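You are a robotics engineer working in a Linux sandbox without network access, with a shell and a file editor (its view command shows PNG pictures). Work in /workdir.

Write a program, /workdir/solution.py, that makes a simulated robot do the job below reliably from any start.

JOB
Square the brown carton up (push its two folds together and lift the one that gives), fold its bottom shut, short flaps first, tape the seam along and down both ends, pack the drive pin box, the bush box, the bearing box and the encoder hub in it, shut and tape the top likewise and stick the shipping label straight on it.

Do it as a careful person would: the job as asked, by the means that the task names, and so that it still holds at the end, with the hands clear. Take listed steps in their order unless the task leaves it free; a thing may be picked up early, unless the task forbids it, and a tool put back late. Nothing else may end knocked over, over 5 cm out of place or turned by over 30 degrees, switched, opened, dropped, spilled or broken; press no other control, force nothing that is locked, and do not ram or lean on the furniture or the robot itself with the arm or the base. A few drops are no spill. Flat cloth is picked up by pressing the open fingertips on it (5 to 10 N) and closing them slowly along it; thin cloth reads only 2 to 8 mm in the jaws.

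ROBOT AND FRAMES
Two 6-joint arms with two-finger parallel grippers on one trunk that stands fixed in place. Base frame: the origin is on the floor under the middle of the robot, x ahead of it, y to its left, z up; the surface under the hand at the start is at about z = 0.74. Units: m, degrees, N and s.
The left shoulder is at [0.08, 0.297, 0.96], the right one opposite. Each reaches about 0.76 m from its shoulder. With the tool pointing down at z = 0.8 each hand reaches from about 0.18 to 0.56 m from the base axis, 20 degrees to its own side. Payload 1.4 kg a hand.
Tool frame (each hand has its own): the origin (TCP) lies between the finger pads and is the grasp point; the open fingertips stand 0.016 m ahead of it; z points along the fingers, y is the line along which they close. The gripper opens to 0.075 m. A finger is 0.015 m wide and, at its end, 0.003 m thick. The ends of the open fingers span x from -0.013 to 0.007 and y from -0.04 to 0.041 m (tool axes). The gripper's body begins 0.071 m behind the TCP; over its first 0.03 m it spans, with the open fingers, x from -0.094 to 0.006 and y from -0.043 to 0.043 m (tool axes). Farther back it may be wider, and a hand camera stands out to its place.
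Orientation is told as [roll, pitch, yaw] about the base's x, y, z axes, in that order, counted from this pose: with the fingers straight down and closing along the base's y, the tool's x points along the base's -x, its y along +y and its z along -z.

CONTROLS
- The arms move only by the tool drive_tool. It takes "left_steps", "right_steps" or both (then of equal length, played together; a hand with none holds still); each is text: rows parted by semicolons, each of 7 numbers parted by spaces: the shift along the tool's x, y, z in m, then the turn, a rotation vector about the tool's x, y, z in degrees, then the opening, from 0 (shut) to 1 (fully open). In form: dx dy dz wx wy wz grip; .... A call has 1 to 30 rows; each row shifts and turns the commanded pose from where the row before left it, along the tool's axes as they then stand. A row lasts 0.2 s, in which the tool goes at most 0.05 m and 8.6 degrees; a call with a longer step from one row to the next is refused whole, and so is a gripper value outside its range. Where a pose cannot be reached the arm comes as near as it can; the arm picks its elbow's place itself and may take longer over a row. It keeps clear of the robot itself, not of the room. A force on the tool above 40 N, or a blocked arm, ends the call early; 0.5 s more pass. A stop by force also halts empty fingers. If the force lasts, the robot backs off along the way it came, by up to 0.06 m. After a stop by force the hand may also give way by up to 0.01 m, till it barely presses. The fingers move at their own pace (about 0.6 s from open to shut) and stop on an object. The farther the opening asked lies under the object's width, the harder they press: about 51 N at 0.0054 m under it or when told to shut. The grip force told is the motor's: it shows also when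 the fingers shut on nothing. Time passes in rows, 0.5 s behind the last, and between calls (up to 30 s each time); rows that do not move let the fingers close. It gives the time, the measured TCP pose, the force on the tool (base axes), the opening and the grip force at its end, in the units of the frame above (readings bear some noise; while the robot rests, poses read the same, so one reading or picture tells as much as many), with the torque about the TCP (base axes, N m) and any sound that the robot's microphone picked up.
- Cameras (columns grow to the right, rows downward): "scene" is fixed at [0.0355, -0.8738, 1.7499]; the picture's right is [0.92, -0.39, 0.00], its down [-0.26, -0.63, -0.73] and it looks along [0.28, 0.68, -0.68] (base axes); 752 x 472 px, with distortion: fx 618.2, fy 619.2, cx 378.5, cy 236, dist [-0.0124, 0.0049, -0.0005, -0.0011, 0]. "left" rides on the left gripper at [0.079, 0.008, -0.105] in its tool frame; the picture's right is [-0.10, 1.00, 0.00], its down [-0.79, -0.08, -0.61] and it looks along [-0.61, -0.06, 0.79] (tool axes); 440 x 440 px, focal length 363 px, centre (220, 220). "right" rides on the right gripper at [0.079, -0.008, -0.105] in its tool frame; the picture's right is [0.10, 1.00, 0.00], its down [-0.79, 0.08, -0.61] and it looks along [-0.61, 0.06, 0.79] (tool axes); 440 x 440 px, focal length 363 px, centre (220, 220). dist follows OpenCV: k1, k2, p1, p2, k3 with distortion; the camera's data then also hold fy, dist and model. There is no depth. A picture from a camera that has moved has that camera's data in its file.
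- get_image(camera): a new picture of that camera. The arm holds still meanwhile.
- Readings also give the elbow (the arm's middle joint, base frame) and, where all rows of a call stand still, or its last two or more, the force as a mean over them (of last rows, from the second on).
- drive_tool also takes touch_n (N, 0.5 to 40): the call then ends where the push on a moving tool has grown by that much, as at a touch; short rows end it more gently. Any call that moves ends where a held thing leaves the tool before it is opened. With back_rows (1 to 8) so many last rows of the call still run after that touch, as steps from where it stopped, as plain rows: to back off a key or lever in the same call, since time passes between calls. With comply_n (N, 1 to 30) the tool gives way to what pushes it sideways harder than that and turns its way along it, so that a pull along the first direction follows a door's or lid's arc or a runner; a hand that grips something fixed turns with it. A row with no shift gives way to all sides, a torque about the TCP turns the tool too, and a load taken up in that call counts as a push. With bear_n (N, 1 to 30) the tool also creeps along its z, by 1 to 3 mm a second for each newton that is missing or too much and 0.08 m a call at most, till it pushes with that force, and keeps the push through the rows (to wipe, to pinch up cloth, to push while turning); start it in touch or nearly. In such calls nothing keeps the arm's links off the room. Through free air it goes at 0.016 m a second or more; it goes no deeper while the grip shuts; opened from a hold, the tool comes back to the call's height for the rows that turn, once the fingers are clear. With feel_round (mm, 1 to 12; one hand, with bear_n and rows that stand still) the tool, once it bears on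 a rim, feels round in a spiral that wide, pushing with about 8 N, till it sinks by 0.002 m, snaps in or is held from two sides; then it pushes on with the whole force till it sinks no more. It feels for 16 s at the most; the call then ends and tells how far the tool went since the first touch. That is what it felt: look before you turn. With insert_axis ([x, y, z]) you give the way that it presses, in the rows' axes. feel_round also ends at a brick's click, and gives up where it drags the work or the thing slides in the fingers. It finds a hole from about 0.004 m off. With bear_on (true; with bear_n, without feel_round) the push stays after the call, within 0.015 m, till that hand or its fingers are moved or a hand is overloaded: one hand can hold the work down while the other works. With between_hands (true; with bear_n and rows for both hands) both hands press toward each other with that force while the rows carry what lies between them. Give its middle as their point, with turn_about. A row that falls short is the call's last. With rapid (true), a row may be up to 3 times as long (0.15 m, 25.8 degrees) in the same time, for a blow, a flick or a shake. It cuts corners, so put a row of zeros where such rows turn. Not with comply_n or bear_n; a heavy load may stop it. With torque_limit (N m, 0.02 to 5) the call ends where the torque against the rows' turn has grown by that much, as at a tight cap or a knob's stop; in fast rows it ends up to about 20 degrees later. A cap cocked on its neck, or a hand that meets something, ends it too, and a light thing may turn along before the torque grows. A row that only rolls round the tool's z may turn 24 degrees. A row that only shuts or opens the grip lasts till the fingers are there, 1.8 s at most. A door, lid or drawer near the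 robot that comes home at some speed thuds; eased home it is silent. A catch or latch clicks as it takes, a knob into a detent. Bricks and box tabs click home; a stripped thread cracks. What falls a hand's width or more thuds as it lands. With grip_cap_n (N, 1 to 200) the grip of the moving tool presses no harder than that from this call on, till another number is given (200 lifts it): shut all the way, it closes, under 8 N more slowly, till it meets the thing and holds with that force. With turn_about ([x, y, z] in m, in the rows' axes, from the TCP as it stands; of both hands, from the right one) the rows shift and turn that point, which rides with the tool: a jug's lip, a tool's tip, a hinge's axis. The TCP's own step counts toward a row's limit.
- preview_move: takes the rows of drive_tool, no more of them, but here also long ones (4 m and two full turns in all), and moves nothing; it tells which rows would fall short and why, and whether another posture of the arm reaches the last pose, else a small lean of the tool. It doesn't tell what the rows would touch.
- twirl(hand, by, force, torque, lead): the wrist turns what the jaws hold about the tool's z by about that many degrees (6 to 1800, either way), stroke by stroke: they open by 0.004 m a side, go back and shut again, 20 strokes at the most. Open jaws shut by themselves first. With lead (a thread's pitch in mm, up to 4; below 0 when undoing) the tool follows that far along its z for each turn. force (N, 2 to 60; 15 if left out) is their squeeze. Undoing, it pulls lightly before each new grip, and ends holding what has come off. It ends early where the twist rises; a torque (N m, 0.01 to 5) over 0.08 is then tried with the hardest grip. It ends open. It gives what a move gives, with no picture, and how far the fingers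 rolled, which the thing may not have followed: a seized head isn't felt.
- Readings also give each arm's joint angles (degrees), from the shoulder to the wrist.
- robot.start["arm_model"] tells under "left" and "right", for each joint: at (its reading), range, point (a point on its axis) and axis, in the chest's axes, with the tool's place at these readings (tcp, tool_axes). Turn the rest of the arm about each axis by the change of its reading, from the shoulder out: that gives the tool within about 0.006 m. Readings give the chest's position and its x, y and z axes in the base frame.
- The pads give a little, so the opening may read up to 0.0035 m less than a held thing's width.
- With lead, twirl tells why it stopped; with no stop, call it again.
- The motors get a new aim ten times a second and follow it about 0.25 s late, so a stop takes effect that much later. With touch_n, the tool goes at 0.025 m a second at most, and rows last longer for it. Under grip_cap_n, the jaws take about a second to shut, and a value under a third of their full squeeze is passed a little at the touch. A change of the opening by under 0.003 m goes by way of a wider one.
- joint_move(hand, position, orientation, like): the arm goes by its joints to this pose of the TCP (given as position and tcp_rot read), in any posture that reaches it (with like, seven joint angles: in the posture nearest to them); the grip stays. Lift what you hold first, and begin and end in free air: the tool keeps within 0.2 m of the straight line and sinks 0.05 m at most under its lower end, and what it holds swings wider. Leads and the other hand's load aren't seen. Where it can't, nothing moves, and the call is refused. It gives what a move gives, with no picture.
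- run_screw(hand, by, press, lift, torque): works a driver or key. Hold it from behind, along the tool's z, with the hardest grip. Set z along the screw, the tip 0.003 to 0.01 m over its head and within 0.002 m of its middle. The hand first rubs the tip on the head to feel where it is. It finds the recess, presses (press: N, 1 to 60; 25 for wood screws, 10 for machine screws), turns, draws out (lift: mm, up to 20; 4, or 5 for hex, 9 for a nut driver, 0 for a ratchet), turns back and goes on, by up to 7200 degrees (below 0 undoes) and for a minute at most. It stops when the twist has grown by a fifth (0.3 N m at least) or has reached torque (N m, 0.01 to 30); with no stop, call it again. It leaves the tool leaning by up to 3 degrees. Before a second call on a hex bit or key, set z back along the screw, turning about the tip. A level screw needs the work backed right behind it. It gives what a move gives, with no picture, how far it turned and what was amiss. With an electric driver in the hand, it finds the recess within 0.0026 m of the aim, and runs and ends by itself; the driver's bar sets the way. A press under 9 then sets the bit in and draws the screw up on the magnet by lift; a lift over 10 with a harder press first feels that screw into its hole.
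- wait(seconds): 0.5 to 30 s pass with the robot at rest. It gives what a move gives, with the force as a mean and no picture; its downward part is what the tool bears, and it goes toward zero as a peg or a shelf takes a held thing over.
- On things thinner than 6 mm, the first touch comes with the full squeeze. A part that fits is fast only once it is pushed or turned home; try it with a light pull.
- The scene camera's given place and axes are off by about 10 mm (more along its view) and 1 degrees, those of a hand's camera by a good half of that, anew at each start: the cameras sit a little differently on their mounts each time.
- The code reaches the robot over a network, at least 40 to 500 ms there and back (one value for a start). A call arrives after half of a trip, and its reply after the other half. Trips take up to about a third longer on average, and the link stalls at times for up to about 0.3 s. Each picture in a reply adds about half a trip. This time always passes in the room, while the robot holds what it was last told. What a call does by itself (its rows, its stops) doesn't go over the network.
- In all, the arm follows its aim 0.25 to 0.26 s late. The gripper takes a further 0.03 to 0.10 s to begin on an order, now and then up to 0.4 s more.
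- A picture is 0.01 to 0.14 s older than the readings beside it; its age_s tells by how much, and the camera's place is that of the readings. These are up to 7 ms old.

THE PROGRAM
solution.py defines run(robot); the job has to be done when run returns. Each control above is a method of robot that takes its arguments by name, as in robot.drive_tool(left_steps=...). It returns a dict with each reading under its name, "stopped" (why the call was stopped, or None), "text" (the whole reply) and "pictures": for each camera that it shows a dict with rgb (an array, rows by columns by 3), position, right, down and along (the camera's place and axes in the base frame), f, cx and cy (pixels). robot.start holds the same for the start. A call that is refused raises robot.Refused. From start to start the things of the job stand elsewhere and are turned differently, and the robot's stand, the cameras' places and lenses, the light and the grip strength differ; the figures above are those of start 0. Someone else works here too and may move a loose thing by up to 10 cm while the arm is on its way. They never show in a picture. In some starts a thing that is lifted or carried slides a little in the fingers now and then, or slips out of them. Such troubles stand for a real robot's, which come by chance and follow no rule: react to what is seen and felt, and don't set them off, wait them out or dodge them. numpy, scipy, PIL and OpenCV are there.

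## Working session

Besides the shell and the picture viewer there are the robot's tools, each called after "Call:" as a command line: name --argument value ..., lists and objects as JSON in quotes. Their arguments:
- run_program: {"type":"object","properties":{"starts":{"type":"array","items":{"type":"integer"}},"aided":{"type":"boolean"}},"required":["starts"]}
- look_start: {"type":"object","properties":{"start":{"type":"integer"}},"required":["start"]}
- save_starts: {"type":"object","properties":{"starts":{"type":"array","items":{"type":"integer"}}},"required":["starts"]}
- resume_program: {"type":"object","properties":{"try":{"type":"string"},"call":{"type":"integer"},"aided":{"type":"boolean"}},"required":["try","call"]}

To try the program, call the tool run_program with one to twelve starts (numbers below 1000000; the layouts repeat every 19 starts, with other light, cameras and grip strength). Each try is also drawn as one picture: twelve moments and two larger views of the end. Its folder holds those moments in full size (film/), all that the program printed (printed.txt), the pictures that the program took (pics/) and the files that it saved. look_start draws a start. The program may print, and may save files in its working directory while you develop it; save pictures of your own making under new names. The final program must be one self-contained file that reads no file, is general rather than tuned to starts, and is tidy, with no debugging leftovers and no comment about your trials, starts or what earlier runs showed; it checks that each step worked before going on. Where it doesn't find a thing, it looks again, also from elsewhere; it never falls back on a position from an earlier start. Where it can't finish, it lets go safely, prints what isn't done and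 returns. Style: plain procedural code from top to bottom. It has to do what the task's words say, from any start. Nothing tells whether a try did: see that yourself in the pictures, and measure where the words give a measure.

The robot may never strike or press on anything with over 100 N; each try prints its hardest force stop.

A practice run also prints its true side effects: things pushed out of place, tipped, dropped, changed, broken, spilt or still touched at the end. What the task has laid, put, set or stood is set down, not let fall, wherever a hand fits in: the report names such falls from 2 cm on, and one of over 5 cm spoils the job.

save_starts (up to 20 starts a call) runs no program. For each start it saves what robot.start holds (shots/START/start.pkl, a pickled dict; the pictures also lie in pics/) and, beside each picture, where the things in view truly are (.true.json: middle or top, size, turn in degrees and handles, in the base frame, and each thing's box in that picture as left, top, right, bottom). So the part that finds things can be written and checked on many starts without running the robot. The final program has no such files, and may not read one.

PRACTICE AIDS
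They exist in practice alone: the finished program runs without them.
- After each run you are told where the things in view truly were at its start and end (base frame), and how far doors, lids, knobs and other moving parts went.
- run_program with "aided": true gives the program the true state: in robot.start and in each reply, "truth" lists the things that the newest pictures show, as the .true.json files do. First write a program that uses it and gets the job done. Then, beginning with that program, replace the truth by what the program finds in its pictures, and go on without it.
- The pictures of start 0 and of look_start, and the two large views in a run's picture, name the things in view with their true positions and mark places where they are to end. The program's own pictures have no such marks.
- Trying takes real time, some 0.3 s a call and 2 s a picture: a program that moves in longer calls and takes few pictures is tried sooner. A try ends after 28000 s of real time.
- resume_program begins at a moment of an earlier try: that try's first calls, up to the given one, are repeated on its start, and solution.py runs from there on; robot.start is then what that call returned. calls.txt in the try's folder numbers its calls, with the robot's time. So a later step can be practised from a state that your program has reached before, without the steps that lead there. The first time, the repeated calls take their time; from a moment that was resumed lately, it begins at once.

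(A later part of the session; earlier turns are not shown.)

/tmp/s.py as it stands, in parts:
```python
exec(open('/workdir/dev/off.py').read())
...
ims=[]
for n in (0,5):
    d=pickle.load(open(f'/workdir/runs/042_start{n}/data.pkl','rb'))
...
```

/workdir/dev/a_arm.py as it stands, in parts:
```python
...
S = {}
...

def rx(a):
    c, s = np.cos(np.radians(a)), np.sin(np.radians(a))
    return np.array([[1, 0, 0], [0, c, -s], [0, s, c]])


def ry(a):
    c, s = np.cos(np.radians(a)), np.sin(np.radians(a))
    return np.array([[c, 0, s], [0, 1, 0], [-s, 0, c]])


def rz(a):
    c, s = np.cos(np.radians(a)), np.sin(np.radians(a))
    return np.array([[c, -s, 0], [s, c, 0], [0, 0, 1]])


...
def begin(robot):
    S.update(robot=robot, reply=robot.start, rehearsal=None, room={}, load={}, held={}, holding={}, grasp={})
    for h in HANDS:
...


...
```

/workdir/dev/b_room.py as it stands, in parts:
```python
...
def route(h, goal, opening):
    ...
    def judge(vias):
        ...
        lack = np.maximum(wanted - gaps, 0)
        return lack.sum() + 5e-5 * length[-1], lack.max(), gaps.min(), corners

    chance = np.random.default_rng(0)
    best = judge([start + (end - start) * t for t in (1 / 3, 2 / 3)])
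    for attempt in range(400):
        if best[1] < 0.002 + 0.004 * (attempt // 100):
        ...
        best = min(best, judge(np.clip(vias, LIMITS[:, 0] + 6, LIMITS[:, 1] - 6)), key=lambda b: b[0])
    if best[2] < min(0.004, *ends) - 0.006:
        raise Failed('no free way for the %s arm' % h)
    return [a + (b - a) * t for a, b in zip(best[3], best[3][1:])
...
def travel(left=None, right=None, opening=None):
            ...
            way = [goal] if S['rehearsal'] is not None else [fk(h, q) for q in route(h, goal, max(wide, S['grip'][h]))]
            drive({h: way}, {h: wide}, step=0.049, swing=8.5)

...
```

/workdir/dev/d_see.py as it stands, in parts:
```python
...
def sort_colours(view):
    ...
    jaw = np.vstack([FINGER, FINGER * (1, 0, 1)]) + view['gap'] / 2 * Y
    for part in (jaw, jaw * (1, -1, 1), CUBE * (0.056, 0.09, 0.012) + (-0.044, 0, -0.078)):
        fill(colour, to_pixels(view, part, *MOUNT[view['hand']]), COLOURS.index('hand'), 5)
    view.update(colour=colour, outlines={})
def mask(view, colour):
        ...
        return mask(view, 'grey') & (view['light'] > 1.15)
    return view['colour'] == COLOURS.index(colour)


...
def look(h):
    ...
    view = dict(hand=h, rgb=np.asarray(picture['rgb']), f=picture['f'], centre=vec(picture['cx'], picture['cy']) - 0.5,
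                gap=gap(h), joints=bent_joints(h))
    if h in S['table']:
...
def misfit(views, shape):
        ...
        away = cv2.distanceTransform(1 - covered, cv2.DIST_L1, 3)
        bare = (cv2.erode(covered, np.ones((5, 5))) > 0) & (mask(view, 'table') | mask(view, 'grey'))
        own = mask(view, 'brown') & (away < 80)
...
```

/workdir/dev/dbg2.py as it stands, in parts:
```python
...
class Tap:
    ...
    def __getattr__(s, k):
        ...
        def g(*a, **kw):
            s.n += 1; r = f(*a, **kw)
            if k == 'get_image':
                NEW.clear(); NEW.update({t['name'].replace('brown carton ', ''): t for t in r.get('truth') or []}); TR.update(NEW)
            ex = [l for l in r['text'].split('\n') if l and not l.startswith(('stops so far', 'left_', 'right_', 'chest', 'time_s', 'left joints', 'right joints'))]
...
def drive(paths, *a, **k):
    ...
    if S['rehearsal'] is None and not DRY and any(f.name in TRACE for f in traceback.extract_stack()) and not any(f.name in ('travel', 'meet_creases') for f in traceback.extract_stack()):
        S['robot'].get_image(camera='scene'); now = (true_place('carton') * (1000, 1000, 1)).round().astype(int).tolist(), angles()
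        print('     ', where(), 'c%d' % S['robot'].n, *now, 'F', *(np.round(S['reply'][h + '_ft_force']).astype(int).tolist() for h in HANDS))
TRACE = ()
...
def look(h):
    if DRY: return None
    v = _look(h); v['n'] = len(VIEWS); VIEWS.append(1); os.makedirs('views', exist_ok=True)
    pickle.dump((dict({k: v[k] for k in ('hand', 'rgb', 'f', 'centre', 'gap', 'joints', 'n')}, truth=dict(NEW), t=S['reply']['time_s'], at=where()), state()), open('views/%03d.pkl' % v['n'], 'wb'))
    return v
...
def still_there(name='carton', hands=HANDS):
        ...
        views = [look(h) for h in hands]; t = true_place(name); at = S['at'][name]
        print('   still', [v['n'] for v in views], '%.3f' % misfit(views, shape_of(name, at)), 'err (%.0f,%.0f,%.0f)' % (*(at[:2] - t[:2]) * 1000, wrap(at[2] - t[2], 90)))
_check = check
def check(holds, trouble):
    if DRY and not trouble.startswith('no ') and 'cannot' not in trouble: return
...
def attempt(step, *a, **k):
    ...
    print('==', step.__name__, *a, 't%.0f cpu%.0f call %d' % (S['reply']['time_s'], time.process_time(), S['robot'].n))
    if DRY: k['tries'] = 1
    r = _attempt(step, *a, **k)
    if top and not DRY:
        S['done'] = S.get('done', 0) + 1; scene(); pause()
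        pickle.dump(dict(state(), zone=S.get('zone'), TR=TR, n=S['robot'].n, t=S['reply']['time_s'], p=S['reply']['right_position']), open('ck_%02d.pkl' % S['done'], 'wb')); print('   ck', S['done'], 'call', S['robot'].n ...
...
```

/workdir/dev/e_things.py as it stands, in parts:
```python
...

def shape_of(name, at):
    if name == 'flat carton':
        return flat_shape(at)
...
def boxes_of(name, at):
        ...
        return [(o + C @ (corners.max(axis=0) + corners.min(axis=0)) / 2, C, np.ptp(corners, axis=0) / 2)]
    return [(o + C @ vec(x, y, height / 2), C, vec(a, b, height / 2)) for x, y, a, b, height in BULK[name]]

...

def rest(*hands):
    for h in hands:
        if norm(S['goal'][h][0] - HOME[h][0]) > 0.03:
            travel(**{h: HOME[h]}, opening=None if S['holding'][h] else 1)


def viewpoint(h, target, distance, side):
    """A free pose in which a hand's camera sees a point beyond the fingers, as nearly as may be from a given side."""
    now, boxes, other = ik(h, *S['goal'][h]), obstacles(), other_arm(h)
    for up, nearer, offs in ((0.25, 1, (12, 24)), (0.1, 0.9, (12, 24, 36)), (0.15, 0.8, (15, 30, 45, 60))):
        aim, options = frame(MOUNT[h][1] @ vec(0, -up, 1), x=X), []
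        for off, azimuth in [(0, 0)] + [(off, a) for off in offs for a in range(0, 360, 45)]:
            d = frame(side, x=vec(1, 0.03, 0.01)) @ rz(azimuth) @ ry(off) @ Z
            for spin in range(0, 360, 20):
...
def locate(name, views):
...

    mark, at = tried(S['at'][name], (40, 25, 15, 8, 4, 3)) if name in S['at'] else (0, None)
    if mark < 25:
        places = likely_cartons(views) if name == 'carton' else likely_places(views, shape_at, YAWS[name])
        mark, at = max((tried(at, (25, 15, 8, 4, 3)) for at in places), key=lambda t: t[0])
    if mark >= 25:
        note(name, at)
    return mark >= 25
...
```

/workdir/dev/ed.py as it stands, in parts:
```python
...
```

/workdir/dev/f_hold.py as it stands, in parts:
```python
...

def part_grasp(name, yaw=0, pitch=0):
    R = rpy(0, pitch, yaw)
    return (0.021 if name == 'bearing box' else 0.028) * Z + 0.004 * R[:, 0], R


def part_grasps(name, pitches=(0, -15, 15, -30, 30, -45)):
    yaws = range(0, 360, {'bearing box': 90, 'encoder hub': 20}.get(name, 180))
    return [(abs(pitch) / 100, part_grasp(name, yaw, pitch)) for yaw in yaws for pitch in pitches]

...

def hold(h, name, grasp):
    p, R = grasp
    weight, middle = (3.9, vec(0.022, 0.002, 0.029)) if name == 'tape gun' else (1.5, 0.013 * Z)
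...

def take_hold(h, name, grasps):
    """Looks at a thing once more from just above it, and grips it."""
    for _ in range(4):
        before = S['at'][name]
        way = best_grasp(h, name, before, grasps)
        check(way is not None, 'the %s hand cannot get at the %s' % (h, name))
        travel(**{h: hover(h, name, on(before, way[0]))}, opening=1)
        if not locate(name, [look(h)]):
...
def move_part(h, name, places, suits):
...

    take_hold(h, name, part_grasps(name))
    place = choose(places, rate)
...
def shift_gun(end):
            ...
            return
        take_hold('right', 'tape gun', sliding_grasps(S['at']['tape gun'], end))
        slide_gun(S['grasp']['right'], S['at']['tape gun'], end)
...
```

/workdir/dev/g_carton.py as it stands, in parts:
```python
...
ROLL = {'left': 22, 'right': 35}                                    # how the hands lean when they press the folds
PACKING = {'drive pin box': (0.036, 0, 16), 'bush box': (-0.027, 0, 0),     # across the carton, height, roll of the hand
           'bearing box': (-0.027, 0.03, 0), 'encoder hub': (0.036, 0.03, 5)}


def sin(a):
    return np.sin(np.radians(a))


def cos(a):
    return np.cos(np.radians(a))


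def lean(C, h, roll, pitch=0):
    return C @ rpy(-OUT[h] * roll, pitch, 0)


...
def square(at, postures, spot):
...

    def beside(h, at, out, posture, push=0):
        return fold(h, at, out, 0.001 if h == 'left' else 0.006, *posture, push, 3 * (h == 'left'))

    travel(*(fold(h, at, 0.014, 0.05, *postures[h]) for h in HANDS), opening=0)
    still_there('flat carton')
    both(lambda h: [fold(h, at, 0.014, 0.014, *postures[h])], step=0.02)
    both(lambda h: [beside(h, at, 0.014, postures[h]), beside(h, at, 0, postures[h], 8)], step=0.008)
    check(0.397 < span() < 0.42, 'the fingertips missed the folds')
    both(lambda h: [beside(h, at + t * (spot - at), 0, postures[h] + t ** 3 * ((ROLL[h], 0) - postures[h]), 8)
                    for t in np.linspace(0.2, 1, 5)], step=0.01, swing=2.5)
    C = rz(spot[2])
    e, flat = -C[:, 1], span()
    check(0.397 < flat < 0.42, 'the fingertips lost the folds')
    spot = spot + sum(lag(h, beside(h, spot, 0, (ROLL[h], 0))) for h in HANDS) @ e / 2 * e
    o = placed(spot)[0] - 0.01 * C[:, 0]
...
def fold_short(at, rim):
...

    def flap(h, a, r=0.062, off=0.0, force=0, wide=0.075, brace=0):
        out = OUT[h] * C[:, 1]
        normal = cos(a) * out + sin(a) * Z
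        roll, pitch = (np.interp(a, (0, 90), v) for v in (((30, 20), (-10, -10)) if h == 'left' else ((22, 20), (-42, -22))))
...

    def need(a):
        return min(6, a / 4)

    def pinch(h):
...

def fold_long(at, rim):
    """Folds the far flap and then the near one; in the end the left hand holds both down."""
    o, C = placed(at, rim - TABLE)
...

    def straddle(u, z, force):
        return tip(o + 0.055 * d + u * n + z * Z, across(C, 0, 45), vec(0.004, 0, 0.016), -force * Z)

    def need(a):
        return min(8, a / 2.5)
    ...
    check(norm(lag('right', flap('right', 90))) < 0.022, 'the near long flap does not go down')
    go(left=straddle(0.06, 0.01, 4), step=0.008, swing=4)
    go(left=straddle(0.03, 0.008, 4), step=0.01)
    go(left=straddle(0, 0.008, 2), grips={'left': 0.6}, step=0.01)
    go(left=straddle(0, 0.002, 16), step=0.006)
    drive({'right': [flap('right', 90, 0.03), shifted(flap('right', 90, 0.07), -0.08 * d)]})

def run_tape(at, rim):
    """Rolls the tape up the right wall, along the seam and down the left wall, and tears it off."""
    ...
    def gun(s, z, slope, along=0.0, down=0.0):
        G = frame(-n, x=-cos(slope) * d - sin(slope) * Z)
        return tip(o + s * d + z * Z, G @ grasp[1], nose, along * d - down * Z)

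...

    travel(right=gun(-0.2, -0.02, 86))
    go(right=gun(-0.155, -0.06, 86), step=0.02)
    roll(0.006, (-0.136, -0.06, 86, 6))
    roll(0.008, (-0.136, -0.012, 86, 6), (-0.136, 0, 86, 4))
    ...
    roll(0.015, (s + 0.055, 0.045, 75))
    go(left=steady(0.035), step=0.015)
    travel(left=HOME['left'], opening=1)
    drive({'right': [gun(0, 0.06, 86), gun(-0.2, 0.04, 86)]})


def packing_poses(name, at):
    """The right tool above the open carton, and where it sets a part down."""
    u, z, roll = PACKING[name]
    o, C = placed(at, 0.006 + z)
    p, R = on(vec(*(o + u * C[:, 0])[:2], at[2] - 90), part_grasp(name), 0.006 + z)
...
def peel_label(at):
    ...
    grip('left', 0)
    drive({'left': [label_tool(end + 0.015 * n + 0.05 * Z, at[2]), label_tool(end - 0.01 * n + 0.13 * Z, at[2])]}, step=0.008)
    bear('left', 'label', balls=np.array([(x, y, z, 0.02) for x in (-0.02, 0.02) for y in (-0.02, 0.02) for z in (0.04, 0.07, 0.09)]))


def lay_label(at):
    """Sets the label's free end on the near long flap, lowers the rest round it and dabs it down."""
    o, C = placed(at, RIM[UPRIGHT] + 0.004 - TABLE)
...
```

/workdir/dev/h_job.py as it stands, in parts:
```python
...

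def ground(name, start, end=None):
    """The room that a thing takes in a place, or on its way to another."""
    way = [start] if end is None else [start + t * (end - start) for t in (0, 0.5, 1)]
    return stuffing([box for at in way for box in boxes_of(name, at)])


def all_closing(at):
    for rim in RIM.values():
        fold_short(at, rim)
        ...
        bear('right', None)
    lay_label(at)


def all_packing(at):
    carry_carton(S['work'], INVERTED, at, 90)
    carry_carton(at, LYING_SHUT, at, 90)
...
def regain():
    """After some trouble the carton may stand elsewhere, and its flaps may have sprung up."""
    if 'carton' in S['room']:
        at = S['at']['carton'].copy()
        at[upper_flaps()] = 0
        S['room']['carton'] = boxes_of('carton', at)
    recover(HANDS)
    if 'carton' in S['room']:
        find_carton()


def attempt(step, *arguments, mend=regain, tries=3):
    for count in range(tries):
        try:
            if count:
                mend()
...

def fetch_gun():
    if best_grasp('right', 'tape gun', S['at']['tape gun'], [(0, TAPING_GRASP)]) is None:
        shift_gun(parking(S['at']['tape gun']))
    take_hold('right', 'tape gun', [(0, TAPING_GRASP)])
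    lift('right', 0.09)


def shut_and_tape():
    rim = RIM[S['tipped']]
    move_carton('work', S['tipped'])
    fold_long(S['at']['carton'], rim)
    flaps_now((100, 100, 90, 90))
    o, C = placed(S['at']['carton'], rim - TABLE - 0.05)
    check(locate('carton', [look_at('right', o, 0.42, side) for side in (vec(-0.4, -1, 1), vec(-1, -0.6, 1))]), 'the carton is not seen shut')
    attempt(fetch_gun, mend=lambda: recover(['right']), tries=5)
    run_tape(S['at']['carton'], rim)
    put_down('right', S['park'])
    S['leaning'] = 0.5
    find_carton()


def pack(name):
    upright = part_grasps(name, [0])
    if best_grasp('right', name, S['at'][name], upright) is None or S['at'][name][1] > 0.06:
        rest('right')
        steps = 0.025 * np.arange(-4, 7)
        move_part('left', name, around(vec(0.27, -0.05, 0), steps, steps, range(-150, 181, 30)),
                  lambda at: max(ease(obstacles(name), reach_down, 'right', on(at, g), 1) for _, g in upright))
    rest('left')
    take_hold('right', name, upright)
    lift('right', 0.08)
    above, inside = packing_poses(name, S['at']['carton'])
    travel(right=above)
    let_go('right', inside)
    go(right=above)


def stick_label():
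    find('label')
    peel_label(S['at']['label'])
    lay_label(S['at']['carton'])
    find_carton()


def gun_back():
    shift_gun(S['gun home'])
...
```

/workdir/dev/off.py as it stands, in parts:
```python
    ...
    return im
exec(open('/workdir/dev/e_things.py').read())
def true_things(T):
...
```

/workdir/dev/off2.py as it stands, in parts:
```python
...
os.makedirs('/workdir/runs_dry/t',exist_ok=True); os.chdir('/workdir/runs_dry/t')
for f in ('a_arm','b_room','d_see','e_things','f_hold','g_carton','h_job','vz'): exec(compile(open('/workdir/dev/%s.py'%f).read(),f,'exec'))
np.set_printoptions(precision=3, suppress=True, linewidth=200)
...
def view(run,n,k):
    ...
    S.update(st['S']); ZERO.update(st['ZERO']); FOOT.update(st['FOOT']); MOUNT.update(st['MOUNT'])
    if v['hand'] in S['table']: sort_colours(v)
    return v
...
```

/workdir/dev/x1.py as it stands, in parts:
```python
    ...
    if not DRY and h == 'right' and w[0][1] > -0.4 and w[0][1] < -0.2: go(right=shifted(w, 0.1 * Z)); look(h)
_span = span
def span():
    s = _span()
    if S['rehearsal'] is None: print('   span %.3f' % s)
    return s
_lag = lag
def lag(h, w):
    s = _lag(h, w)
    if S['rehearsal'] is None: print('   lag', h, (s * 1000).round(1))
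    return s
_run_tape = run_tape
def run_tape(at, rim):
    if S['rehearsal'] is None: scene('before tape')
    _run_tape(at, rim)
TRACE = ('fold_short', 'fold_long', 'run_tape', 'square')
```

View /workdir/v/a.png

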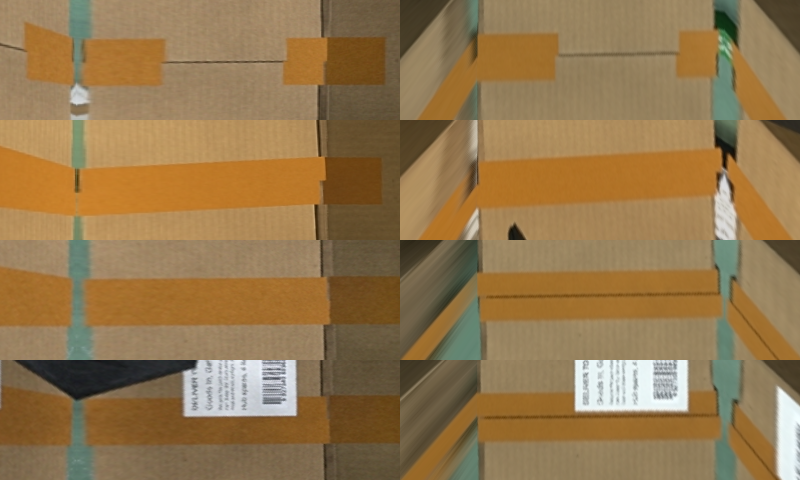

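```bash
cd /workdir; cp -r dev /tmp/dev_047; grep -n -A4 '^BULK' dev/e_things.py; cat > /tmp/e.py <<'E'
exec(open('/workdir/dev/ed.py').read())
# ---- seeing
ed('d_see', """    return view['colour'] == COLOURS.index(colour)
""", """    if colour == 'orange':
        return (view['colour'] == COLOURS.index(colour)) | mask(view, 'brown')
    return view['colour'] == COLOURS.index(colour)
""",
"""    for part in (jaw, jaw * (1, -1, 1), CUBE * (0.056, 0.09, 0.012) + (-0.044, 0, -0.078)):
""", """    held = [ball[:3] + CUBE * ball[3] for ball in view['held']]
    for part in (jaw, jaw * (1, -1, 1), CUBE * (0.056, 0.09, 0.012) + (-0.044, 0, -0.078), *held):
""",
"gap=gap(h), joints=bent_joints(h))", "gap=gap(h), joints=bent_joints(h), held=S['held'][h])",
"(mask(view, 'table') | mask(view, 'grey'))", "(mask(view, 'table') | mask(view, 'grey') & (S['label'] == 'on the feeder'))")
# ---- routes
ed('b_room', """        return lack.sum() + 5e-5 * length[-1], lack.max(), gaps.min(), corners
""", """        detour = np.linalg.norm(np.diff(corners, axis=0) * (1, 1, 1, 0.5, 0.5, 0.3), axis=1).sum()
        return lack.sum() + 1e-4 * detour, lack.max(), gaps.min(), corners
""",
"""    best = judge([start + (end - start) * t for t in (1 / 3, 2 / 3)])
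""", """    straight = np.array([start + (end - start) * t for t in (1 / 3, 2 / 3)])
    best = judge(straight)
""",
"""    if best[2] < min(0.004, *ends) - 0.006:
""", """    for _ in range(min(40, 40 * attempt)):
        vias = best[3][1:3] + (straight - best[3][1:3]) * chance.random((2, 6)) * chance.integers(0, 2, 6) * chance.random()
        best = min(best, judge(vias), key=lambda b: b[0])
    if best[2] < min(0.004, *ends) - 0.006:
""",
"drive({h: way}, {h: wide}, step=0.049, swing=8.5)", """pace = 0.55 if S['holding'][h] else 1
            drive({h: way}, {h: wide}, step=0.049 * pace, swing=8.5 * pace)""")
E
OMP_NUM_THREADS=1 timeout 60 python3 /tmp/e.py; grep -n "WIDTH\|PARTS\[" dev/[a-h]_*.py | cut -c1-170
```

```text
9:BULK = {'flat carton': [(0, -0.085, 0.137, 0.205, 0.014)],                 # middle, half sizes, height
10-        'lying carton': [(0, 0, 0.14, 0.138, 0.175)], 'standing carton': [(0, 0, 0.092, 0.128, 0.19)],
11-        'tape gun': [(-0.088, -0.017, 0.064, 0.01, 0.045), (0.037, 0.01, 0.05, 0.05, 0.058), (0.117, -0.035, 0.04, 0.025, 0.055)],
12-        'label': [(0.026, 0, 0.059, 0.06, 0.075), (-0.045, 0, 0.012, 0.038, 0.076)],
13-        'leaflet': [(0.016 * i, 0, 0.097 - 0.016 * i, 0.21, 0.066 * (i + 1)) for i in range(4)],
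dev/e_things.py:84:    colour, size = PARTS[name]
dev/f_hold.py:6:WIDTH = {'drive pin box': 0.042, 'bush box': 0.049, 'bearing box': 0.052, 'encoder hub': 0.025, 'tape gun': 0.021}
dev/f_hold.py:51:               for narrow, opening in ((0, 1), (0.25, (WIDTH[name] + 0.012) / 0.075))]
dev/f_hold.py:67:            check(abs(gap(h) - WIDTH[name]) < 0.006, 'the fingers missed the ' + name)
dev/f_hold.py:88:    grip(h, (WIDTH[name] + 0.011) / 0.075)
dev/h_job.py:107:        if name in WIDTH and gap(h) < 0.012:
dev/h_job.py:115:        if S['holding'][h] in WIDTH:
```

```bash
cd /workdir; sed -n 14,16p dev/e_things.py; cat > /tmp/e.py <<'E'
exec(open('/workdir/dev/ed.py').read())
import re
# ---- things
s=open('/workdir/dev/e_things.py').read()
i=s.index("0.066 * (i + 1)) for i in range(4)],")+len("0.066 * (i + 1)) for i in range(4)],"); j=s.index("YAWS = ")
s=s[:i-1]+"}\n"+s[j:]; open('/workdir/dev/e_things.py','w').write(s)
ed('e_things', """def shape_of(name, at):
""", """def size_of(name):
    \"\"\"After a fall a box may lie on its side, and the hub upside down.\"\"\"
    size = PARTS[name][1]
    return size[[0, 2, 1]] if S['toppled'].get(name) and name != 'encoder hub' else size


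def shape_of(name, at):
""",
"""    colour, size = PARTS[name]
    if name == 'encoder hub':
        return {colour: [drum(*placed(at, 0.004), 0.027, 0.004), drum(*placed(at, 0.013), 0.0125, 0.013)]}
""", """    colour, size = PARTS[name][0], size_of(name)
    if name == 'encoder hub':
        flange = 0.022 if S['toppled'].get(name) else 0.004
        return {colour: [drum(*placed(at, flange), 0.027, 0.004), drum(*placed(at, 0.013), 0.0125, 0.013)]}
""",
"""    return [(o + C @ vec(x, y, height / 2), C""", """    if name in PARTS:
        return [(o + size_of(name)[2] / 2 * Z, C, size_of(name) / 2)]
    return [(o + C @ vec(x, y, height / 2), C""",
"""    mark, at = tried(S['at'][name], (40, 25, 15, 8, 4, 3)) if name in S['at'] else (0, None)
    if mark < 25:
        places = likely_cartons(views) if name == 'carton' else likely_places(views, shape_at, YAWS[name])
        mark, at = max((tried(at, (25, 15, 8, 4, 3)) for at in places), key=lambda t: t[0])
    if mark >= 25:
""", """    def searched():
        mark, at = tried(S['at'][name], (40, 25, 15, 8, 4, 3)) if name in S['at'] else (0, None)
        if mark >= 25 and name not in S['fallen']:
            return mark, at
        places = likely_cartons(views) if name == 'carton' else likely_places(views, shape_at, YAWS[name])
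        return max([(mark, at)] + [tried(at, (25, 15, 8, 4, 3)) for at in places], key=lambda t: t[0])

    mark, at = searched()
    if name in S['fallen'] and name in PARTS:
        S['toppled'][name] = not S['toppled'].get(name)
        other = searched()
        if other[0] > max(25, 1.2 * mark):
            mark, at = other
        else:
            S['toppled'][name] = not S['toppled'][name]
    if mark >= 25:
""")
ed('a_arm', "load={}, held={}, holding={}, grasp={})", "load={}, held={}, holding={}, grasp={},\n             toppled={}, fallen=set(), packed=set(), label='on the feeder')")
# ---- holding
ed('f_hold', """WIDTH = {'drive pin box': 0.042, 'bush box': 0.049, 'bearing box': 0.052, 'encoder hub': 0.025, 'tape gun': 0.021}
""", "",
"""def part_grasp(name, yaw=0, pitch=0):
    R = rpy(0, pitch, yaw)
    return (0.021 if name == 'bearing box' else 0.028) * Z + 0.004 * R[:, 0], R
""", """def width_of(name):
    if name == 'encoder hub' and not S['toppled'].get(name):
        return 0.025
    return 0.021 if name == 'tape gun' else size_of(name)[1]


def part_grasp(name, yaw=0, pitch=0):
    R = rpy(0, pitch, yaw)
    return (0.028 if name == 'encoder hub' else max(0.021, size_of(name)[2] - 0.002)) * Z + 0.004 * R[:, 0], R
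""",
"""    yaws = range(0, 360, {'bearing box': 90, 'encoder hub': 20}.get(name, 180))
""", """    yaws = range(0, 360, 20 if name == 'encoder hub' else 90 if size_of(name)[0] == size_of(name)[1] else 180)
""",
"(WIDTH[name] + 0.012) / 0.075", "(width_of(name) + 0.012) / 0.075",
"check(abs(gap(h) - WIDTH[name]) < 0.006, 'the fingers missed the ' + name)",
"check(abs(gap(h) - width_of(name)) < 0.006 or name in S['fallen'] & set(PARTS) and gap(h) > 0.012, 'the fingers missed the ' + name)",
"grip(h, (WIDTH[name] + 0.011) / 0.075)", "grip(h, min(1, (gap(h) + 0.012) / 0.075))",
"""def take_hold(h, name, grasps):
    \"\"\"Looks at a thing once more from just above it, and grips it.\"\"\"
    for _ in range(4):
        before = S['at'][name]
        way = best_grasp(h, name, before, grasps)
        check(way is not None, 'the %s hand cannot get at the %s' % (h, name))
""", """def shove(h, name, grasps_at):
    \"\"\"With two fingertips, pushes a thing that cannot be gripped where it lies to where it can.\"\"\"
    at, others = S['at'][name], obstacles(name)
    middle = on(at, (vec(0.03, 0.006, 0) * (name == 'tape gun'), np.eye(3)), 0.009)[0]
    body_of = S['room'][name][name == 'tape gun']
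    opening = 0.8 if name == 'tape gun' else 0.3

    def way(d, distance, lean):
        rim = np.abs(d @ body_of[1]) @ body_of[2]
        R = rz(np.degrees(np.arctan2(d[1], d[0]))) @ rpy(*lean)
        start, end = (tip(middle + (0.02 * opening * abs(sin(lean[0]))) * Z + s * d, R, 0.016 * Z)[:2] for s in (-rim - 0.02, distance - rim))
        return shifted(start, -0.07 * R[:, 2]), start, end, shifted(end, -0.012 * d), shifted(end, -0.012 * d - 0.07 * R[:, 2])

    def suits(d, distance):
        end = at + distance * d
        free = min(inland(end) - 0.04, box_gap(ground(name, at + 0.4 * distance * d, end), others) - 0.002)
        return free > 0 and best_grasp(h, name, end, grasps_at(end)) is not None

    def rate(poses):
        return min(ease(obstacles(), drive, {h: poses[:2]}, {h: opening}), ease(others, drive, {h: poses[2:]}, {h: opening}))

    leans = [(roll, pitch, spin) for roll in (0, -20, 20) for pitch in (-15, 0, -30, -45, 15, 30) for spin in (0, 180)]
    poses = None
    for distance in (0.045, 0.09, 0.14):
        poses = poses or choose([(abs(lean[0]) / 100 + abs(lean[1] + 15) / 100, way(d, distance, lean))
                                 for d in [rz(at[2] + a) @ X for a in range(0, 360, 30)] if suits(d, distance) for lean in leans], rate)
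    check(poses is not None, 'the %s hand cannot get at the %s' % (h, name))
    travel(**{h: poses[0]}, opening=opening)
    drive({h: poses[1:]}, step=0.012)
    note(name, at + (poses[2][0] - poses[1][0]) * (1 - 0.02 / norm(poses[2][0] - poses[1][0])))
    find(name)


def take_hold(h, name, grasps_at):
    \"\"\"Looks at a thing once more from just above it, and grips it.\"\"\"
    for _ in range(6):
        before = S['at'][name]
        way = best_grasp(h, name, before, grasps_at(before))
        if way is None:
            shove(h, name, grasps_at)
            continue
""",
"take_hold(h, name, part_grasps(name))", "take_hold(h, name, lambda at: part_grasps(name))",
"take_hold('right', 'tape gun', sliding_grasps(S['at']['tape gun'], end))", "take_hold('right', 'tape gun', lambda at: sliding_grasps(at, end))",
"""def hold(h, name, grasp):
""", """def ground(name, start, end=None):
    \"\"\"The room that a thing takes in a place, or on its way to another.\"\"\"
    way = [start] if end is None else [start + t * (end - start) for t in (0, 0.5, 1)]
    return stuffing([box for at in way for box in boxes_of(name, at)])


def hold(h, name, grasp):
""")
fn('h_job','ground','')
# ---- carton
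ed('g_carton', """PACKING = {'drive pin box': (0.036, 0, 16), 'bush box': (-0.027, 0, 0),     # across the carton, height, roll of the hand
           'bearing box': (-0.027, 0.03, 0), 'encoder hub': (0.036, 0.03, 5)}
""", """PACKING = {'drive pin box': (0.036, None, 16), 'bush box': (-0.027, None, 0),     # across the carton, on what, roll of the hand
           'bearing box': (-0.027, 'bush box', 0), 'encoder hub': (0.036, 'drive pin box', 5)}
""",
"""def sin(a):
    return np.sin(np.radians(a))


def cos(a):
    return np.cos(np.radians(a))


""", "",
"""    def beside(h, at, out, posture, push=0):
        return fold(h, at, out, 0.001 if h == 'left' else 0.006, *posture, push, 3 * (h == 'left'))
""", """    def beside(h, at, posture):
        return fold(h, at, 0, 0.005 if h == 'left' else 0.006, *posture, 8)
""",
"""    both(lambda h: [fold(h, at, 0.014, 0.014, *postures[h])], step=0.02)
    both(lambda h: [beside(h, at, 0.014, postures[h]), beside(h, at, 0, postures[h], 8)], step=0.008)
    check(0.397 < span() < 0.42, 'the fingertips missed the folds')
    both(lambda h: [beside(h, at + t * (spot - at), 0, postures[h] + t ** 3 * ((ROLL[h], 0) - postures[h]), 8)
                    for t in np.linspace(0.2, 1, 5)], step=0.01, swing=2.5)
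""", """    both(lambda h: [fold(h, at, 0.012, 0.014, *postures[h])], step=0.02)
    go(fold('left', at, 0.011, 0.006 * sin(postures['left'][0]) - 0.001, *postures['left'], 0, 2),
       fold('right', at, 0.012, 0.006, *postures['right']), step=0.006)
    at = at + 0.011 * rz(at[2])[:, 1]
    go(right=fold('right', at, 0, 0.006, *postures['right'], 5), step=0.007)
    check(0.397 < span() < 0.42, 'the fingertips missed the folds')
    both(lambda h: [beside(h, at + t * (spot - at), postures[h] + t ** 3 * ((ROLL[h], 0) - postures[h]))
                    for t in np.linspace(0, 1, 6)], step=0.01, swing=2.5)
""",
"beside(h, spot, 0, (ROLL[h], 0))", "beside(h, spot, (ROLL[h], 0))",
"""    def need(a):
        return min(6, a / 4)
""", """    def need(a):
        return np.interp(a, (0, 25, 55, 80), (0, 8, 8, 6))
""",
"""    def flap(h, a, r=0.062, off=0.0, force=0, wide=0.075, brace=0):
        out = OUT[h] * C[:, 1]
""", """    def flap(h, a, r=None, off=0.0, force=0, wide=0.075, brace=0):
        out, r = OUT[h] * C[:, 1], r or np.interp(a, (10, 30, 60, 80), (0.062, 0.068, 0.068, 0.062))
""",
"""def fold_long(at, rim):
""", """def straddle(at, rim, u, z, force=0):
    \"\"\"The left fingertips on the long flaps, one to each side of the seam if u is 0.\"\"\"
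    o, C = placed(at, rim - TABLE)
    return tip(o + C @ vec(u, 0.055, z), across(C, 0, 45), vec(0.004, 0, 0.016), -force * Z)


def hold_shut(at, rim):
    travel(left=straddle(at, rim, 0, 0.045), opening=0.6)
    drive({'left': [straddle(at, rim, 0, 0.008), straddle(at, rim, 0, 0.002, 16)]}, step=0.008)


def fold_long(at, rim):
""",
"""    def straddle(u, z, force):
        return tip(o + 0.055 * d + u * n + z * Z, across(C, 0, 45), vec(0.004, 0, 0.016), -force * Z)

""", "",
"straddle(0.06, 0.01, 4)", "straddle(at, rim, 0.06, 0.01, 4)", "straddle(0.03, 0.008, 4)", "straddle(at, rim, 0.03, 0.008, 4)",
"straddle(0, 0.008, 2)", "straddle(at, rim, 0, 0.008, 2)", "straddle(0, 0.002, 16), step", "straddle(at, rim, 0, 0.002, 16), step",
"def run_tape(at, rim):", "def run_tape(at, rim, aside=0.004):",
"return tip(o + s * d + z * Z, G @ grasp[1], nose, along * d - down * Z)", "return tip(o + aside * n + s * d + z * Z, G @ grasp[1], nose, along * d - down * Z)",
"""    travel(right=gun(-0.2, -0.02, 86))
""", """    low = gun(-0.2, TABLE + 0.085 - rim, 86)
    travel(right=low)
""",
"""    go(right=gun(-0.155, -0.06, 86), step=0.02)
""", """    drive({'right': [gun(-0.18, -0.05, 86), gun(-0.155, -0.06, 86)]}, step=0.02)
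""",
"""    go(left=steady(0.035), step=0.015)
    travel(left=HOME['left'], opening=1)
    drive({'right': [gun(0, 0.06, 86), gun(-0.2, 0.04, 86)]})
""", """    drive({'left': [steady(0.035)] * 2, 'right': [gun(0.1, 0.05, 86), gun(-0.02, 0.04, 86)]}, step=0.025)
    drive({'right': [gun(-0.19, 0.035, 86), low]}, step=0.025)
""",
"""    u, z, roll = PACKING[name]
""", """    u, below, roll = PACKING[name]
    z = size_of(below)[2] if below else 0
""",
"""    drive({'left': [label_tool(end + 0.015 * n + 0.05 * Z, at[2]), label_tool(end - 0.01 * n + 0.13 * Z, at[2])]}, step=0.008)
""", """    drive({'left': [label_tool(end + 0.015 * n + 0.05 * Z, at[2]), label_tool(end - 0.01 * n + 0.13 * Z, at[2])]}, step=0.008)
    view = look('left')
    feeder = (cover(view, shape_of('label', at)['white']) > 0) & ~mask(view, 'hand')
    check((mask(view, 'white') & feeder).sum() <= 0.4 * feeder.sum(), 'the label has stayed on the feeder')
    S['label'] = 'in the hand'
""")
fn('g_carton','lay_label','''
def label_end(at):
    """Where the label's free end is to lie, on the near long flap."""
    o, C = placed(at, RIM[UPRIGHT] + 0.004 - TABLE)
    return o + C @ vec(-0.043, -0.025, 0), C


def dab(at, s, z, force=0):
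    end, C = label_end(at)
    return tip(end + s * C[:, 1] + z * Z, C @ rpy(12, -10, 0), vec(-0.002, 0, 0.016), -force * Z)


def dab_label(at, *stations):
    travel(right=dab(at, stations[0], 0.05), opening=0.4)
    drive({'right': [dab(at, s, *how) for s in stations for how in ((0.012,), (-0.003, 6), (-0.003, 6), (0.012,))]}, step=0.007)


def lay_label(at):
    """Sets the label's free end down, lowers the rest round it, and lets go while the right hand holds it on the flap."""
    end, C = label_end(at)

    def arc(a, r=0.097):
        return label_tool(end + r * (cos(a) * C[:, 1] + sin(a) * Z), at[2] - 90)

    travel(left=shifted(arc(48), 0.06 * Z))
    go(left=shifted(arc(48), 0.03 * Z))
    go(left=arc(48), step=0.008)
    drive({'left': [arc(a) for a in (40, 30, 20, 10, 4)]}, step=0.006)
    bear('left', None)
    dab_label(at, 0.01, 0.03)
    go(right=dab(at, 0.03, -0.003, 6), step=0.007)
    grip('left', 0.15)
    go(left=arc(4, 0.135), step=0.005)
    go(left=shifted(arc(4, 0.16), 0.06 * Z))
    go(right=dab(at, 0.03, 0.05), step=0.015)
''')
ed('a_arm', "def rx(a):\n    c, s = np.cos(np.radians(a)), np.sin(np.radians(a))\n", "def sin(a):\n    return np.sin(np.radians(a))\n\n\ndef cos(a):\n    return np.cos(np.radians(a))\n\n\ndef rx(a):\n    c, s = cos(a), sin(a)\n",
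"def ry(a):\n    c, s = np.cos(np.radians(a)), np.sin(np.radians(a))\n", "def ry(a):\n    c, s = cos(a), sin(a)\n",
"def rz(a):\n    c, s = np.cos(np.radians(a)), np.sin(np.radians(a))\n", "def rz(a):\n    c, s = cos(a), sin(a)\n")
# ---- job
ed('h_job', """    lay_label(at)


def all_packing""", """    lay_label(at)
    dab_label(at, 0.105)


def all_packing""",
"""        if name in WIDTH and gap(h) < 0.012:
            bear(h, None)
            note(name, S['at'][name])
""", """        if name not in (None, 'label') and gap(h) < 0.012:
            S['fallen'].add(name)
            S['at'][name] = vec(*point(h, S['load'][h][1])[:2], S['at'][name][2])
            bear(h, None)
""",
"        if S['holding'][h] in WIDTH:\n", "        if S['holding'][h] not in (None, 'label'):\n",
"""    rest(*hands)


def regain""", """    rest(*hands)


def trace():
    \"\"\"Looks for what has slipped out of the fingers.\"\"\"
    for name in sorted(S['fallen'] - S['packed'] - set(S['room'])):
        if name in PARTS and S.get('tipped') == UPRIGHT and lies_inside(name):
            S['packed'].add(name)
        else:
            find(name)


def regain""",
"""    if 'carton' in S['room']:
        find_carton()


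def attempt(step, *arguments, mend=regain, tries=3):
""", """    if 'carton' in S['room']:
        find_carton()
    trace()


def regain_gun():
    \"\"\"The left hand goes on holding the flaps meanwhile.\"\"\"
    recover(['right'])
    trace()


def attempt(step, *arguments, mend=regain, tries=3):
""")
fn('h_job','fetch_gun','''
def fetch_gun():
    if best_grasp('right', 'tape gun', S['at']['tape gun'], [(0, TAPING_GRASP)]) is None:
        shift_gun(S['park'])
    take_hold('right', 'tape gun', lambda at: [(0, TAPING_GRASP)])
    lift('right', 0.06)


def see_carton_from_the_right():
    o, C = placed(S['at']['carton'], RIM[S['tipped']] - TABLE - 0.05)
    views = [look_at('right', o, 0.42, side) for side in (vec(-0.4, -1, 1), vec(-1, -0.6, 1))]
    check(locate('carton', views), 'the carton is not where it was')


def is_taped():
    """Whether tape is to be seen all along the seam and down both ends. It is much less blue than the card beside it."""
    views = find_carton() + [carton_view('carton', 'right', -80)]
    o, C = placed(S['at']['carton'], RIM[S['tipped']] + 0.004 - TABLE)
    stretches = [(Z, [(0, s, 0) for s in np.linspace(-0.108, 0.108, 28)])]
    stretches += [(end * Y, [(0, end * 0.124, -z) for z in np.linspace(0.016, 0.04, 10)]) for end in (1, -1)]
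    for normal, spots in stretches:
        points = o + (np.array(spots)[:, None] + np.outer((-0.006, 0.006, -0.05, 0.05), X)) @ C.T
        shown = []
        for view in views:
            if unit(camera(view)[0] - points[0, 0]) @ C @ normal > 0.25:
                yellow = sample(chroma(view)[1], project(view, points))
                shown.append(yellow[:, :2].min(axis=1) > np.median(yellow[:, 2:]) + 0.2)
        if shown and np.any(shown, axis=0).mean() < 0.88:
            return False
    return True
''')
fn('h_job','shut_and_tape','''
def shut_and_tape():
    rim = RIM[S['tipped']]
    shut = S['at']['carton'][upper_flaps()].min() > 80
    if shut and is_taped():
        return
    move_carton('work', S['tipped'])
    (hold_shut if shut else fold_long)(S['at']['carton'], rim)
    flaps_now((100, 100, 90, 90))
    see_carton_from_the_right()
    attempt(fetch_gun, mend=regain_gun, tries=4)
    run_tape(S['at']['carton'], rim, -0.004 if shut else 0.004)
    put_down('right', S['park'])
    check(is_taped(), 'the tape does not cover the seam and both ends')
    S['leaning'] = 0.5


def lies_inside(name):
    at = S['at']['carton']
    rest('left')
    travel(right=packing_poses(name, at)[0], opening=1)
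    view = look('right')
    inside = cover(view, [block(*placed(at, 0.03), (0.08, 0.115, 0.03))]) > 0
    return cv2.morphologyEx((mask(view, PARTS[name][0]) & inside).astype(np.uint8), cv2.MORPH_OPEN, np.ones((5, 5))).sum() > 450
''')
fn('h_job','pack','''
def pack(name):
    def upright(at):
        return part_grasps(name, [0])

    if name in S['packed']:
        return
    if best_grasp('right', name, S['at'][name], upright(None)) is None and S['at'][name][1] > -0.3 or S['at'][name][1] > 0.06:
        rest('right')
        steps = 0.025 * np.arange(-4, 7)
        move_part('left', name, around(vec(0.27, -0.05, 0), steps, steps, range(-150, 181, 30)),
                  lambda at: max(ease(obstacles(name), reach_down, 'right', on(at, g), 1) for _, g in upright(at)))
    rest('left')
    take_hold('right', name, upright)
    lift('right', 0.06)
    above, inside = packing_poses(name, S['at']['carton'])
    travel(right=above)
    still_there(hands=['right'])
    let_go('right', inside)
    S['packed'].add(name)
    go(right=above)
    if not lies_inside(name):
        print('The %s was set down in the carton, but is not to be made out there.' % name)
''')
fn('h_job','stick_label','''
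def label_lies_straight():
    """Measures the label on the carton's top."""
    views = find_carton()
    o, C = placed(S['at']['carton'], RIM[UPRIGHT] + 0.004 - TABLE)
    cells = np.stack(np.meshgrid(np.arange(-0.12, 0.12, 0.002), np.arange(-0.09, 0.09, 0.002)), axis=2)
    points = o + cells @ np.array([C[:, 1], C[:, 0]])
    paper = np.any([sample(mask(v, 'grey').astype(np.uint8), project(v, points), cv2.INTER_NEAREST) for v in views], axis=0)
    paper = cv2.morphologyEx(paper.astype(np.uint8), cv2.MORPH_OPEN, np.ones((2, 2)))
    patches = cv2.findContours(paper, cv2.RETR_EXTERNAL, cv2.CHAIN_APPROX_NONE)[0]
    if not patches:
        return False
    _, sides, angle = cv2.minAreaRect(max(patches, key=cv2.contourArea))
    return abs(wrap(angle, 90)) < 8 and (np.abs(0.002 * np.sort(sides) - (0.077, 0.114)) < 0.018).all()


def stick_label():
    if S['label'] == 'on the feeder':
        find('label')
        peel_label(S['at']['label'])
    if S['label'] == 'in the hand':
        see_carton_from_the_right()
        lay_label(S['at']['carton'])
        S['label'] = 'on the carton'
    rest('left')
    dab_label(S['at']['carton'], 0.03, 0.05, 0.07, 0.088, 0.105)
    go(right=dab(S['at']['carton'], 0.105, 0.07))
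    check(label_lies_straight(), 'the label is not seen lying straight on the carton')
''')
E
OMP_NUM_THREADS=1 timeout 60 python3 /tmp/e.py && sed -n 9,16p dev/e_things.py
```

```text
        **{name: [(0, 0, size[0] / 2, size[1] / 2, size[2])] for name, (_, size) in PARTS.items()}}
YAWS = {'flat carton': range(-50, 51, 10), 'tape gun': range(-180, 180, 12),
        'label': range(-60, 61, 15), 'leaflet': range(-20, 21, 10), 'drive pin box': range(0, 180, 20),
BULK = {'flat carton': [(0, -0.085, 0.137, 0.205, 0.014)],                 # middle, half sizes, height
        'lying carton': [(0, 0, 0.14, 0.138, 0.175)], 'standing carton': [(0, 0, 0.092, 0.128, 0.19)],
        'tape gun': [(-0.088, -0.017, 0.064, 0.01, 0.045), (0.037, 0.01, 0.05, 0.05, 0.058), (0.117, -0.035, 0.04, 0.025, 0.055)],
        'label': [(0.026, 0, 0.059, 0.06, 0.075), (-0.045, 0, 0.012, 0.038, 0.076)],
        'leaflet': [(0.016 * i, 0, 0.097 - 0.016 * i, 0.21, 0.066 * (i + 1)) for i in range(4)]}
YAWS = {'flat carton': range(-50, 51, 10), 'tape gun': range(-180, 180, 12),
        'label': range(-60, 61, 15), 'leaflet': range(-20, 21, 10), 'drive pin box': range(0, 180, 20),
        'bush box': range(0, 180, 20), 'bearing box': range(0, 90, 15), 'encoder hub': [0]}
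```

```bash
cd /workdir; cat > /tmp/e.py <<'E'
exec(open('/workdir/dev/ed.py').read())
ed('h_job', """    put_down('right', S['park'])
    check(is_taped(), 'the tape does not cover the seam and both ends')
    S['leaning'] = 0.5
""", """    S['leaning'] = 0.5
    put_down('right', S['park'])
    check(is_taped(), 'the tape does not cover the seam and both ends')
""")
ed('dbg2', "    if DRY: return None\n", "    if DRY: return dict(hand=h, rgb=np.zeros((440, 440, 3), np.uint8), colour=np.zeros((440, 440), np.uint8), light=np.ones((440, 440)), f=363, centre=vec(220, 220), joints=joints(h))\n",
"'gap', 'joints', 'n')}", "'gap', 'joints', 'n', 'held')}",
"""wrap(at[2] - t[2], 90)))
_check""", """wrap(at[2] - t[2], 90)))
        check(misfit(views, shape_of(name, at)) < 0.2, 'the carton is not where it was')
_check""",
"s.n += 1; r = f(*a, **kw)\n", "s.n += 1; r = f(*a, **kw)\n            if not DRY and (r['time_s'] > 1900 or r['time_s'] > S.get('since', 0) + 520): raise RuntimeError('too long')\n",
"    if DRY: k['tries'] = 1\n", "    if DRY: k['tries'] = 1\n    if top: S['since'] = S['reply']['time_s']\n",
"S['done'] = S.get('done', 0) + 1; scene(); pause()", "S['done'] = S.get('done', 0) + 1; pause()",
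"""        S['robot'].get_image(camera='scene'); now = (true_place('carton') * (1000, 1000, 1)).round().astype(int).tolist(), angles()
""", """        now = ()
""")
ed('off2', "    if v['hand'] in S['table']: sort_colours(v)", "    v.setdefault('held',[]); [S.setdefault(*kv) for kv in dict(toppled={},fallen=set(),packed=set(),label='on the feeder').items()]\n    if v['hand'] in S['table']: sort_colours(v)")
open('/workdir/dev/x1.py','w').write('''
_span = span
def span():
    s = _span()
    if S['rehearsal'] is None: print('   span %.3f' % s)
    return s
_is_taped = is_taped
def is_taped():
    r = _is_taped(); print('   taped', r, 'view', len(VIEWS) - 1); return r
_inside = lies_inside
def lies_inside(name):
    r = _inside(name); print('   inside', name, r, 'view', len(VIEWS) - 1); return r
_shove = shove
def shove(h, name, g):
    print('SHOVE', h, name, S['at'][name]); _shove(h, name, g); print('   to', S['at'][name])
TRACE = ('run_tape', 'square')
''')
E
OMP_NUM_THREADS=1 timeout 60 python3 /tmp/e.py; ./B dev/dbg2.py dev/x1.py; cat > dev/k9.py <<'Q'
exec(open('/workdir/dev/off2.py').read())
for n,ks in ((6,(47,50)),(17,(39,41)),(10,(39,42)),(9,(55,)),(16,(42,))):
    for k in ks:
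        v=view(47,n,k); ok=locate('tape gun',[v]); print(n,k,ok,S['at']['tape gun'],'%d/%d'%agreement([v],shape_of('tape gun',S['at']['tape gun'])),end='; ')
print()
for n in (1,6,9,10,16,17):
    vs=[view(47,n,k) for k in range(19)]; view(47,n,19); vs=[(sort_colours(v),v)[1] for v in vs]; was=S['at'].pop('tape gun'); print(n,locate('tape gun',vs),(S['at']['tape gun']-was).round(3),end='; ')
print()
for n,ks in ((9,(58,59)),(16,(44,45)),(9,(107,108)),(9,(111,112)),(9,(53,54))):
    vs=[view(47,n,k) for k in ks]; S['label']='on the carton' if ks[0]==111 else 'on the feeder'; print(n,ks,locate('carton',vs),end=' ')
    find_carton=lambda:list(vs); carton_view=lambda *a:vs[1]
    print('taped',is_taped(),'label',S['tipped']==360 and label_lies_straight())
Q
(OMP_NUM_THREADS=1 timeout 250 python3 dev/k9.py > v/k9.txt 2>&1 &) ; ./D 3 > v/dry3.txt 2>&1; grep -v '^END\|^$\|^    ' v/dry3.txt | cut -c1-200; cat v/k9.txt
```

```text
3 PLAN 3s work [ 0.428 -0.175 30.   ] aside [ 0.38 -0.28 12.  ] spot [ 0.38  -0.105  5.   ] park [ 0.38 -0.62 35.  ] flat [ 0.475 -0.065  0.   ] clear ['encoder hub']
HIT reach_down:1198 {'left encoder hub': 0}
   span 0.392
   span 0.353
   span 0.349
   span 0.349
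   span 0.349
   span 0.349
   span 0.349
   taped False view -1
SHOVE left drive pin box [  0.607   0.274 180.   ]
pack: the left hand cannot get at the drive pin box
Not done: pack the drive pin box; pack the bush box; pack the bearing box; pack the encoder hub; bring the carton back; fold the short top flaps; shut and tape the top; stick the label on; put the tap
```

```bash
cd /workdir; cat v/k9.txt; cat > dev/k10.py <<'Q'
exec(open('/workdir/dev/off2.py').read())
lay(3); forget('flat carton'); forget('encoder hub'); h='left'; name='drive pin box'; at=S['at'][name]; others=obstacles(name)
for distance in (0.045,0.09,0.14):
  for a in range(0,360,30):
    d=rz(at[2]+a)@X; end=at+distance*d
    free=min(inland(end)-0.04, box_gap(ground(name, at+0.4*distance*d, end), others)-0.002)
    if free>0: print(distance,a+180,round(free,3),best_grasp(h,name,end,part_grasps(name)) is not None,end=' | ')
print()
for yaw in (0,180):
  for p in (0,-15,-30,-45,15,30,45): print(yaw,p,why(reach_down,h,on(at,part_grasp(name,yaw,p)),0.72,boxes=['label'],k=2))
Q
OMP_NUM_THREADS=1 timeout 250 python3 dev/k10.py
```

```text
6 47 True [ 0.379 -0.68  25.01 ] 105/8; 6 50 True [ 0.38  -0.679 25.02 ] 104/8; 17 39 True [ 0.35  -0.649 34.428] 82/8; 17 41 True [ 0.349 -0.65  34.375] 82/8; 10 39 True [ 0.35  -0.618 34.132] 76/6; 10 42 True [ 0.35  -0.617 34.33 ] 76/9; 9 55 True [ 0.375 -0.653 34.277] 95/7; 16 42 True [ 0.349 -0.648 34.657] 68/5; 
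1 True [-0.    -0.    -0.029]; 6 True [ 0.     0.    -0.053]; 9 True [-0.    -0.    -0.132]; 10 True [-0.    0.    0.03]; 16 True [-0.     0.     0.267]; 17 True [ 0.     0.    -0.022]; 
9 (58, 59) True taped False label False
16 (44, 45) True taped True label False
9 (107, 108) True taped True label False
9 (111, 112) True taped True label True
9 (53, 54) True taped False label False
0.045 180 0.011 False | 0.045 360 0.011 False | 0.045 390 0.02 False | 0.045 420 0.027 True | 0.045 450 0.029 True | 0.045 480 0.027 True | 0.045 510 0.02 True | 0.09 180 0.011 True | 0.09 360 0.011 False | 0.09 390 0.029 True | 0.09 420 0.042 True | 0.09 450 0.047 True | 0.09 480 0.042 True | 0.09 510 0.029 True | 0.14 180 0.01 True | 0.14 360 0.011 False | 0.14 390 0.039 False | 0.14 420 0.056 True | 0.14 450 0.042 True | 0.14 480 0.059 True | 0.14 510 0.039 True | 
0 0 -5.91 reach_down:47 l J6=-177 z0.86 | -5.91 reach_down:48 l J6=-177 z0.80
0 -15 -9 reach_down:47 l unreach | -9 reach_down:48 l unreach
0 -30 -9 reach_down:47 l unreach | -9 reach_down:48 l unreach
0 -45 -9 reach_down:47 l unreach | -9 reach_down:48 l unreach
0 15 -5.89 reach_down:47 l J6=-177 z0.86 | -5.89 reach_down:48 l J6=-177 z0.80
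0 30 -5.9 reach_down:47 l J6=-177 z0.86 | -5.9 reach_down:48 l J6=-177 z0.81
0 45 -5.94 reach_down:47 l J6=-177 z0.86 | -5.94 reach_down:48 l J6=-177 z0.81
180 0 -9 reach_down:47 l unreach | -9 reach_down:48 l unreach
180 -15 -9 reach_down:47 l unreach | -0.83 reach_down:49 l label
180 -30 -1.13 reach_down:49 l label | -0.25 reach_down:48 l label
180 -45 -1.07 reach_down:49 l label | -0.25 reach_down:48 l label
180 15 -9 reach_down:47 l unreach | -9 reach_down:48 l unreach
180 30 -9 reach_down:47 l unreach | -9 reach_down:48 l unreach
180 45 -9 reach_down:47 l unreach | -9 reach_down:48 l unreach
```

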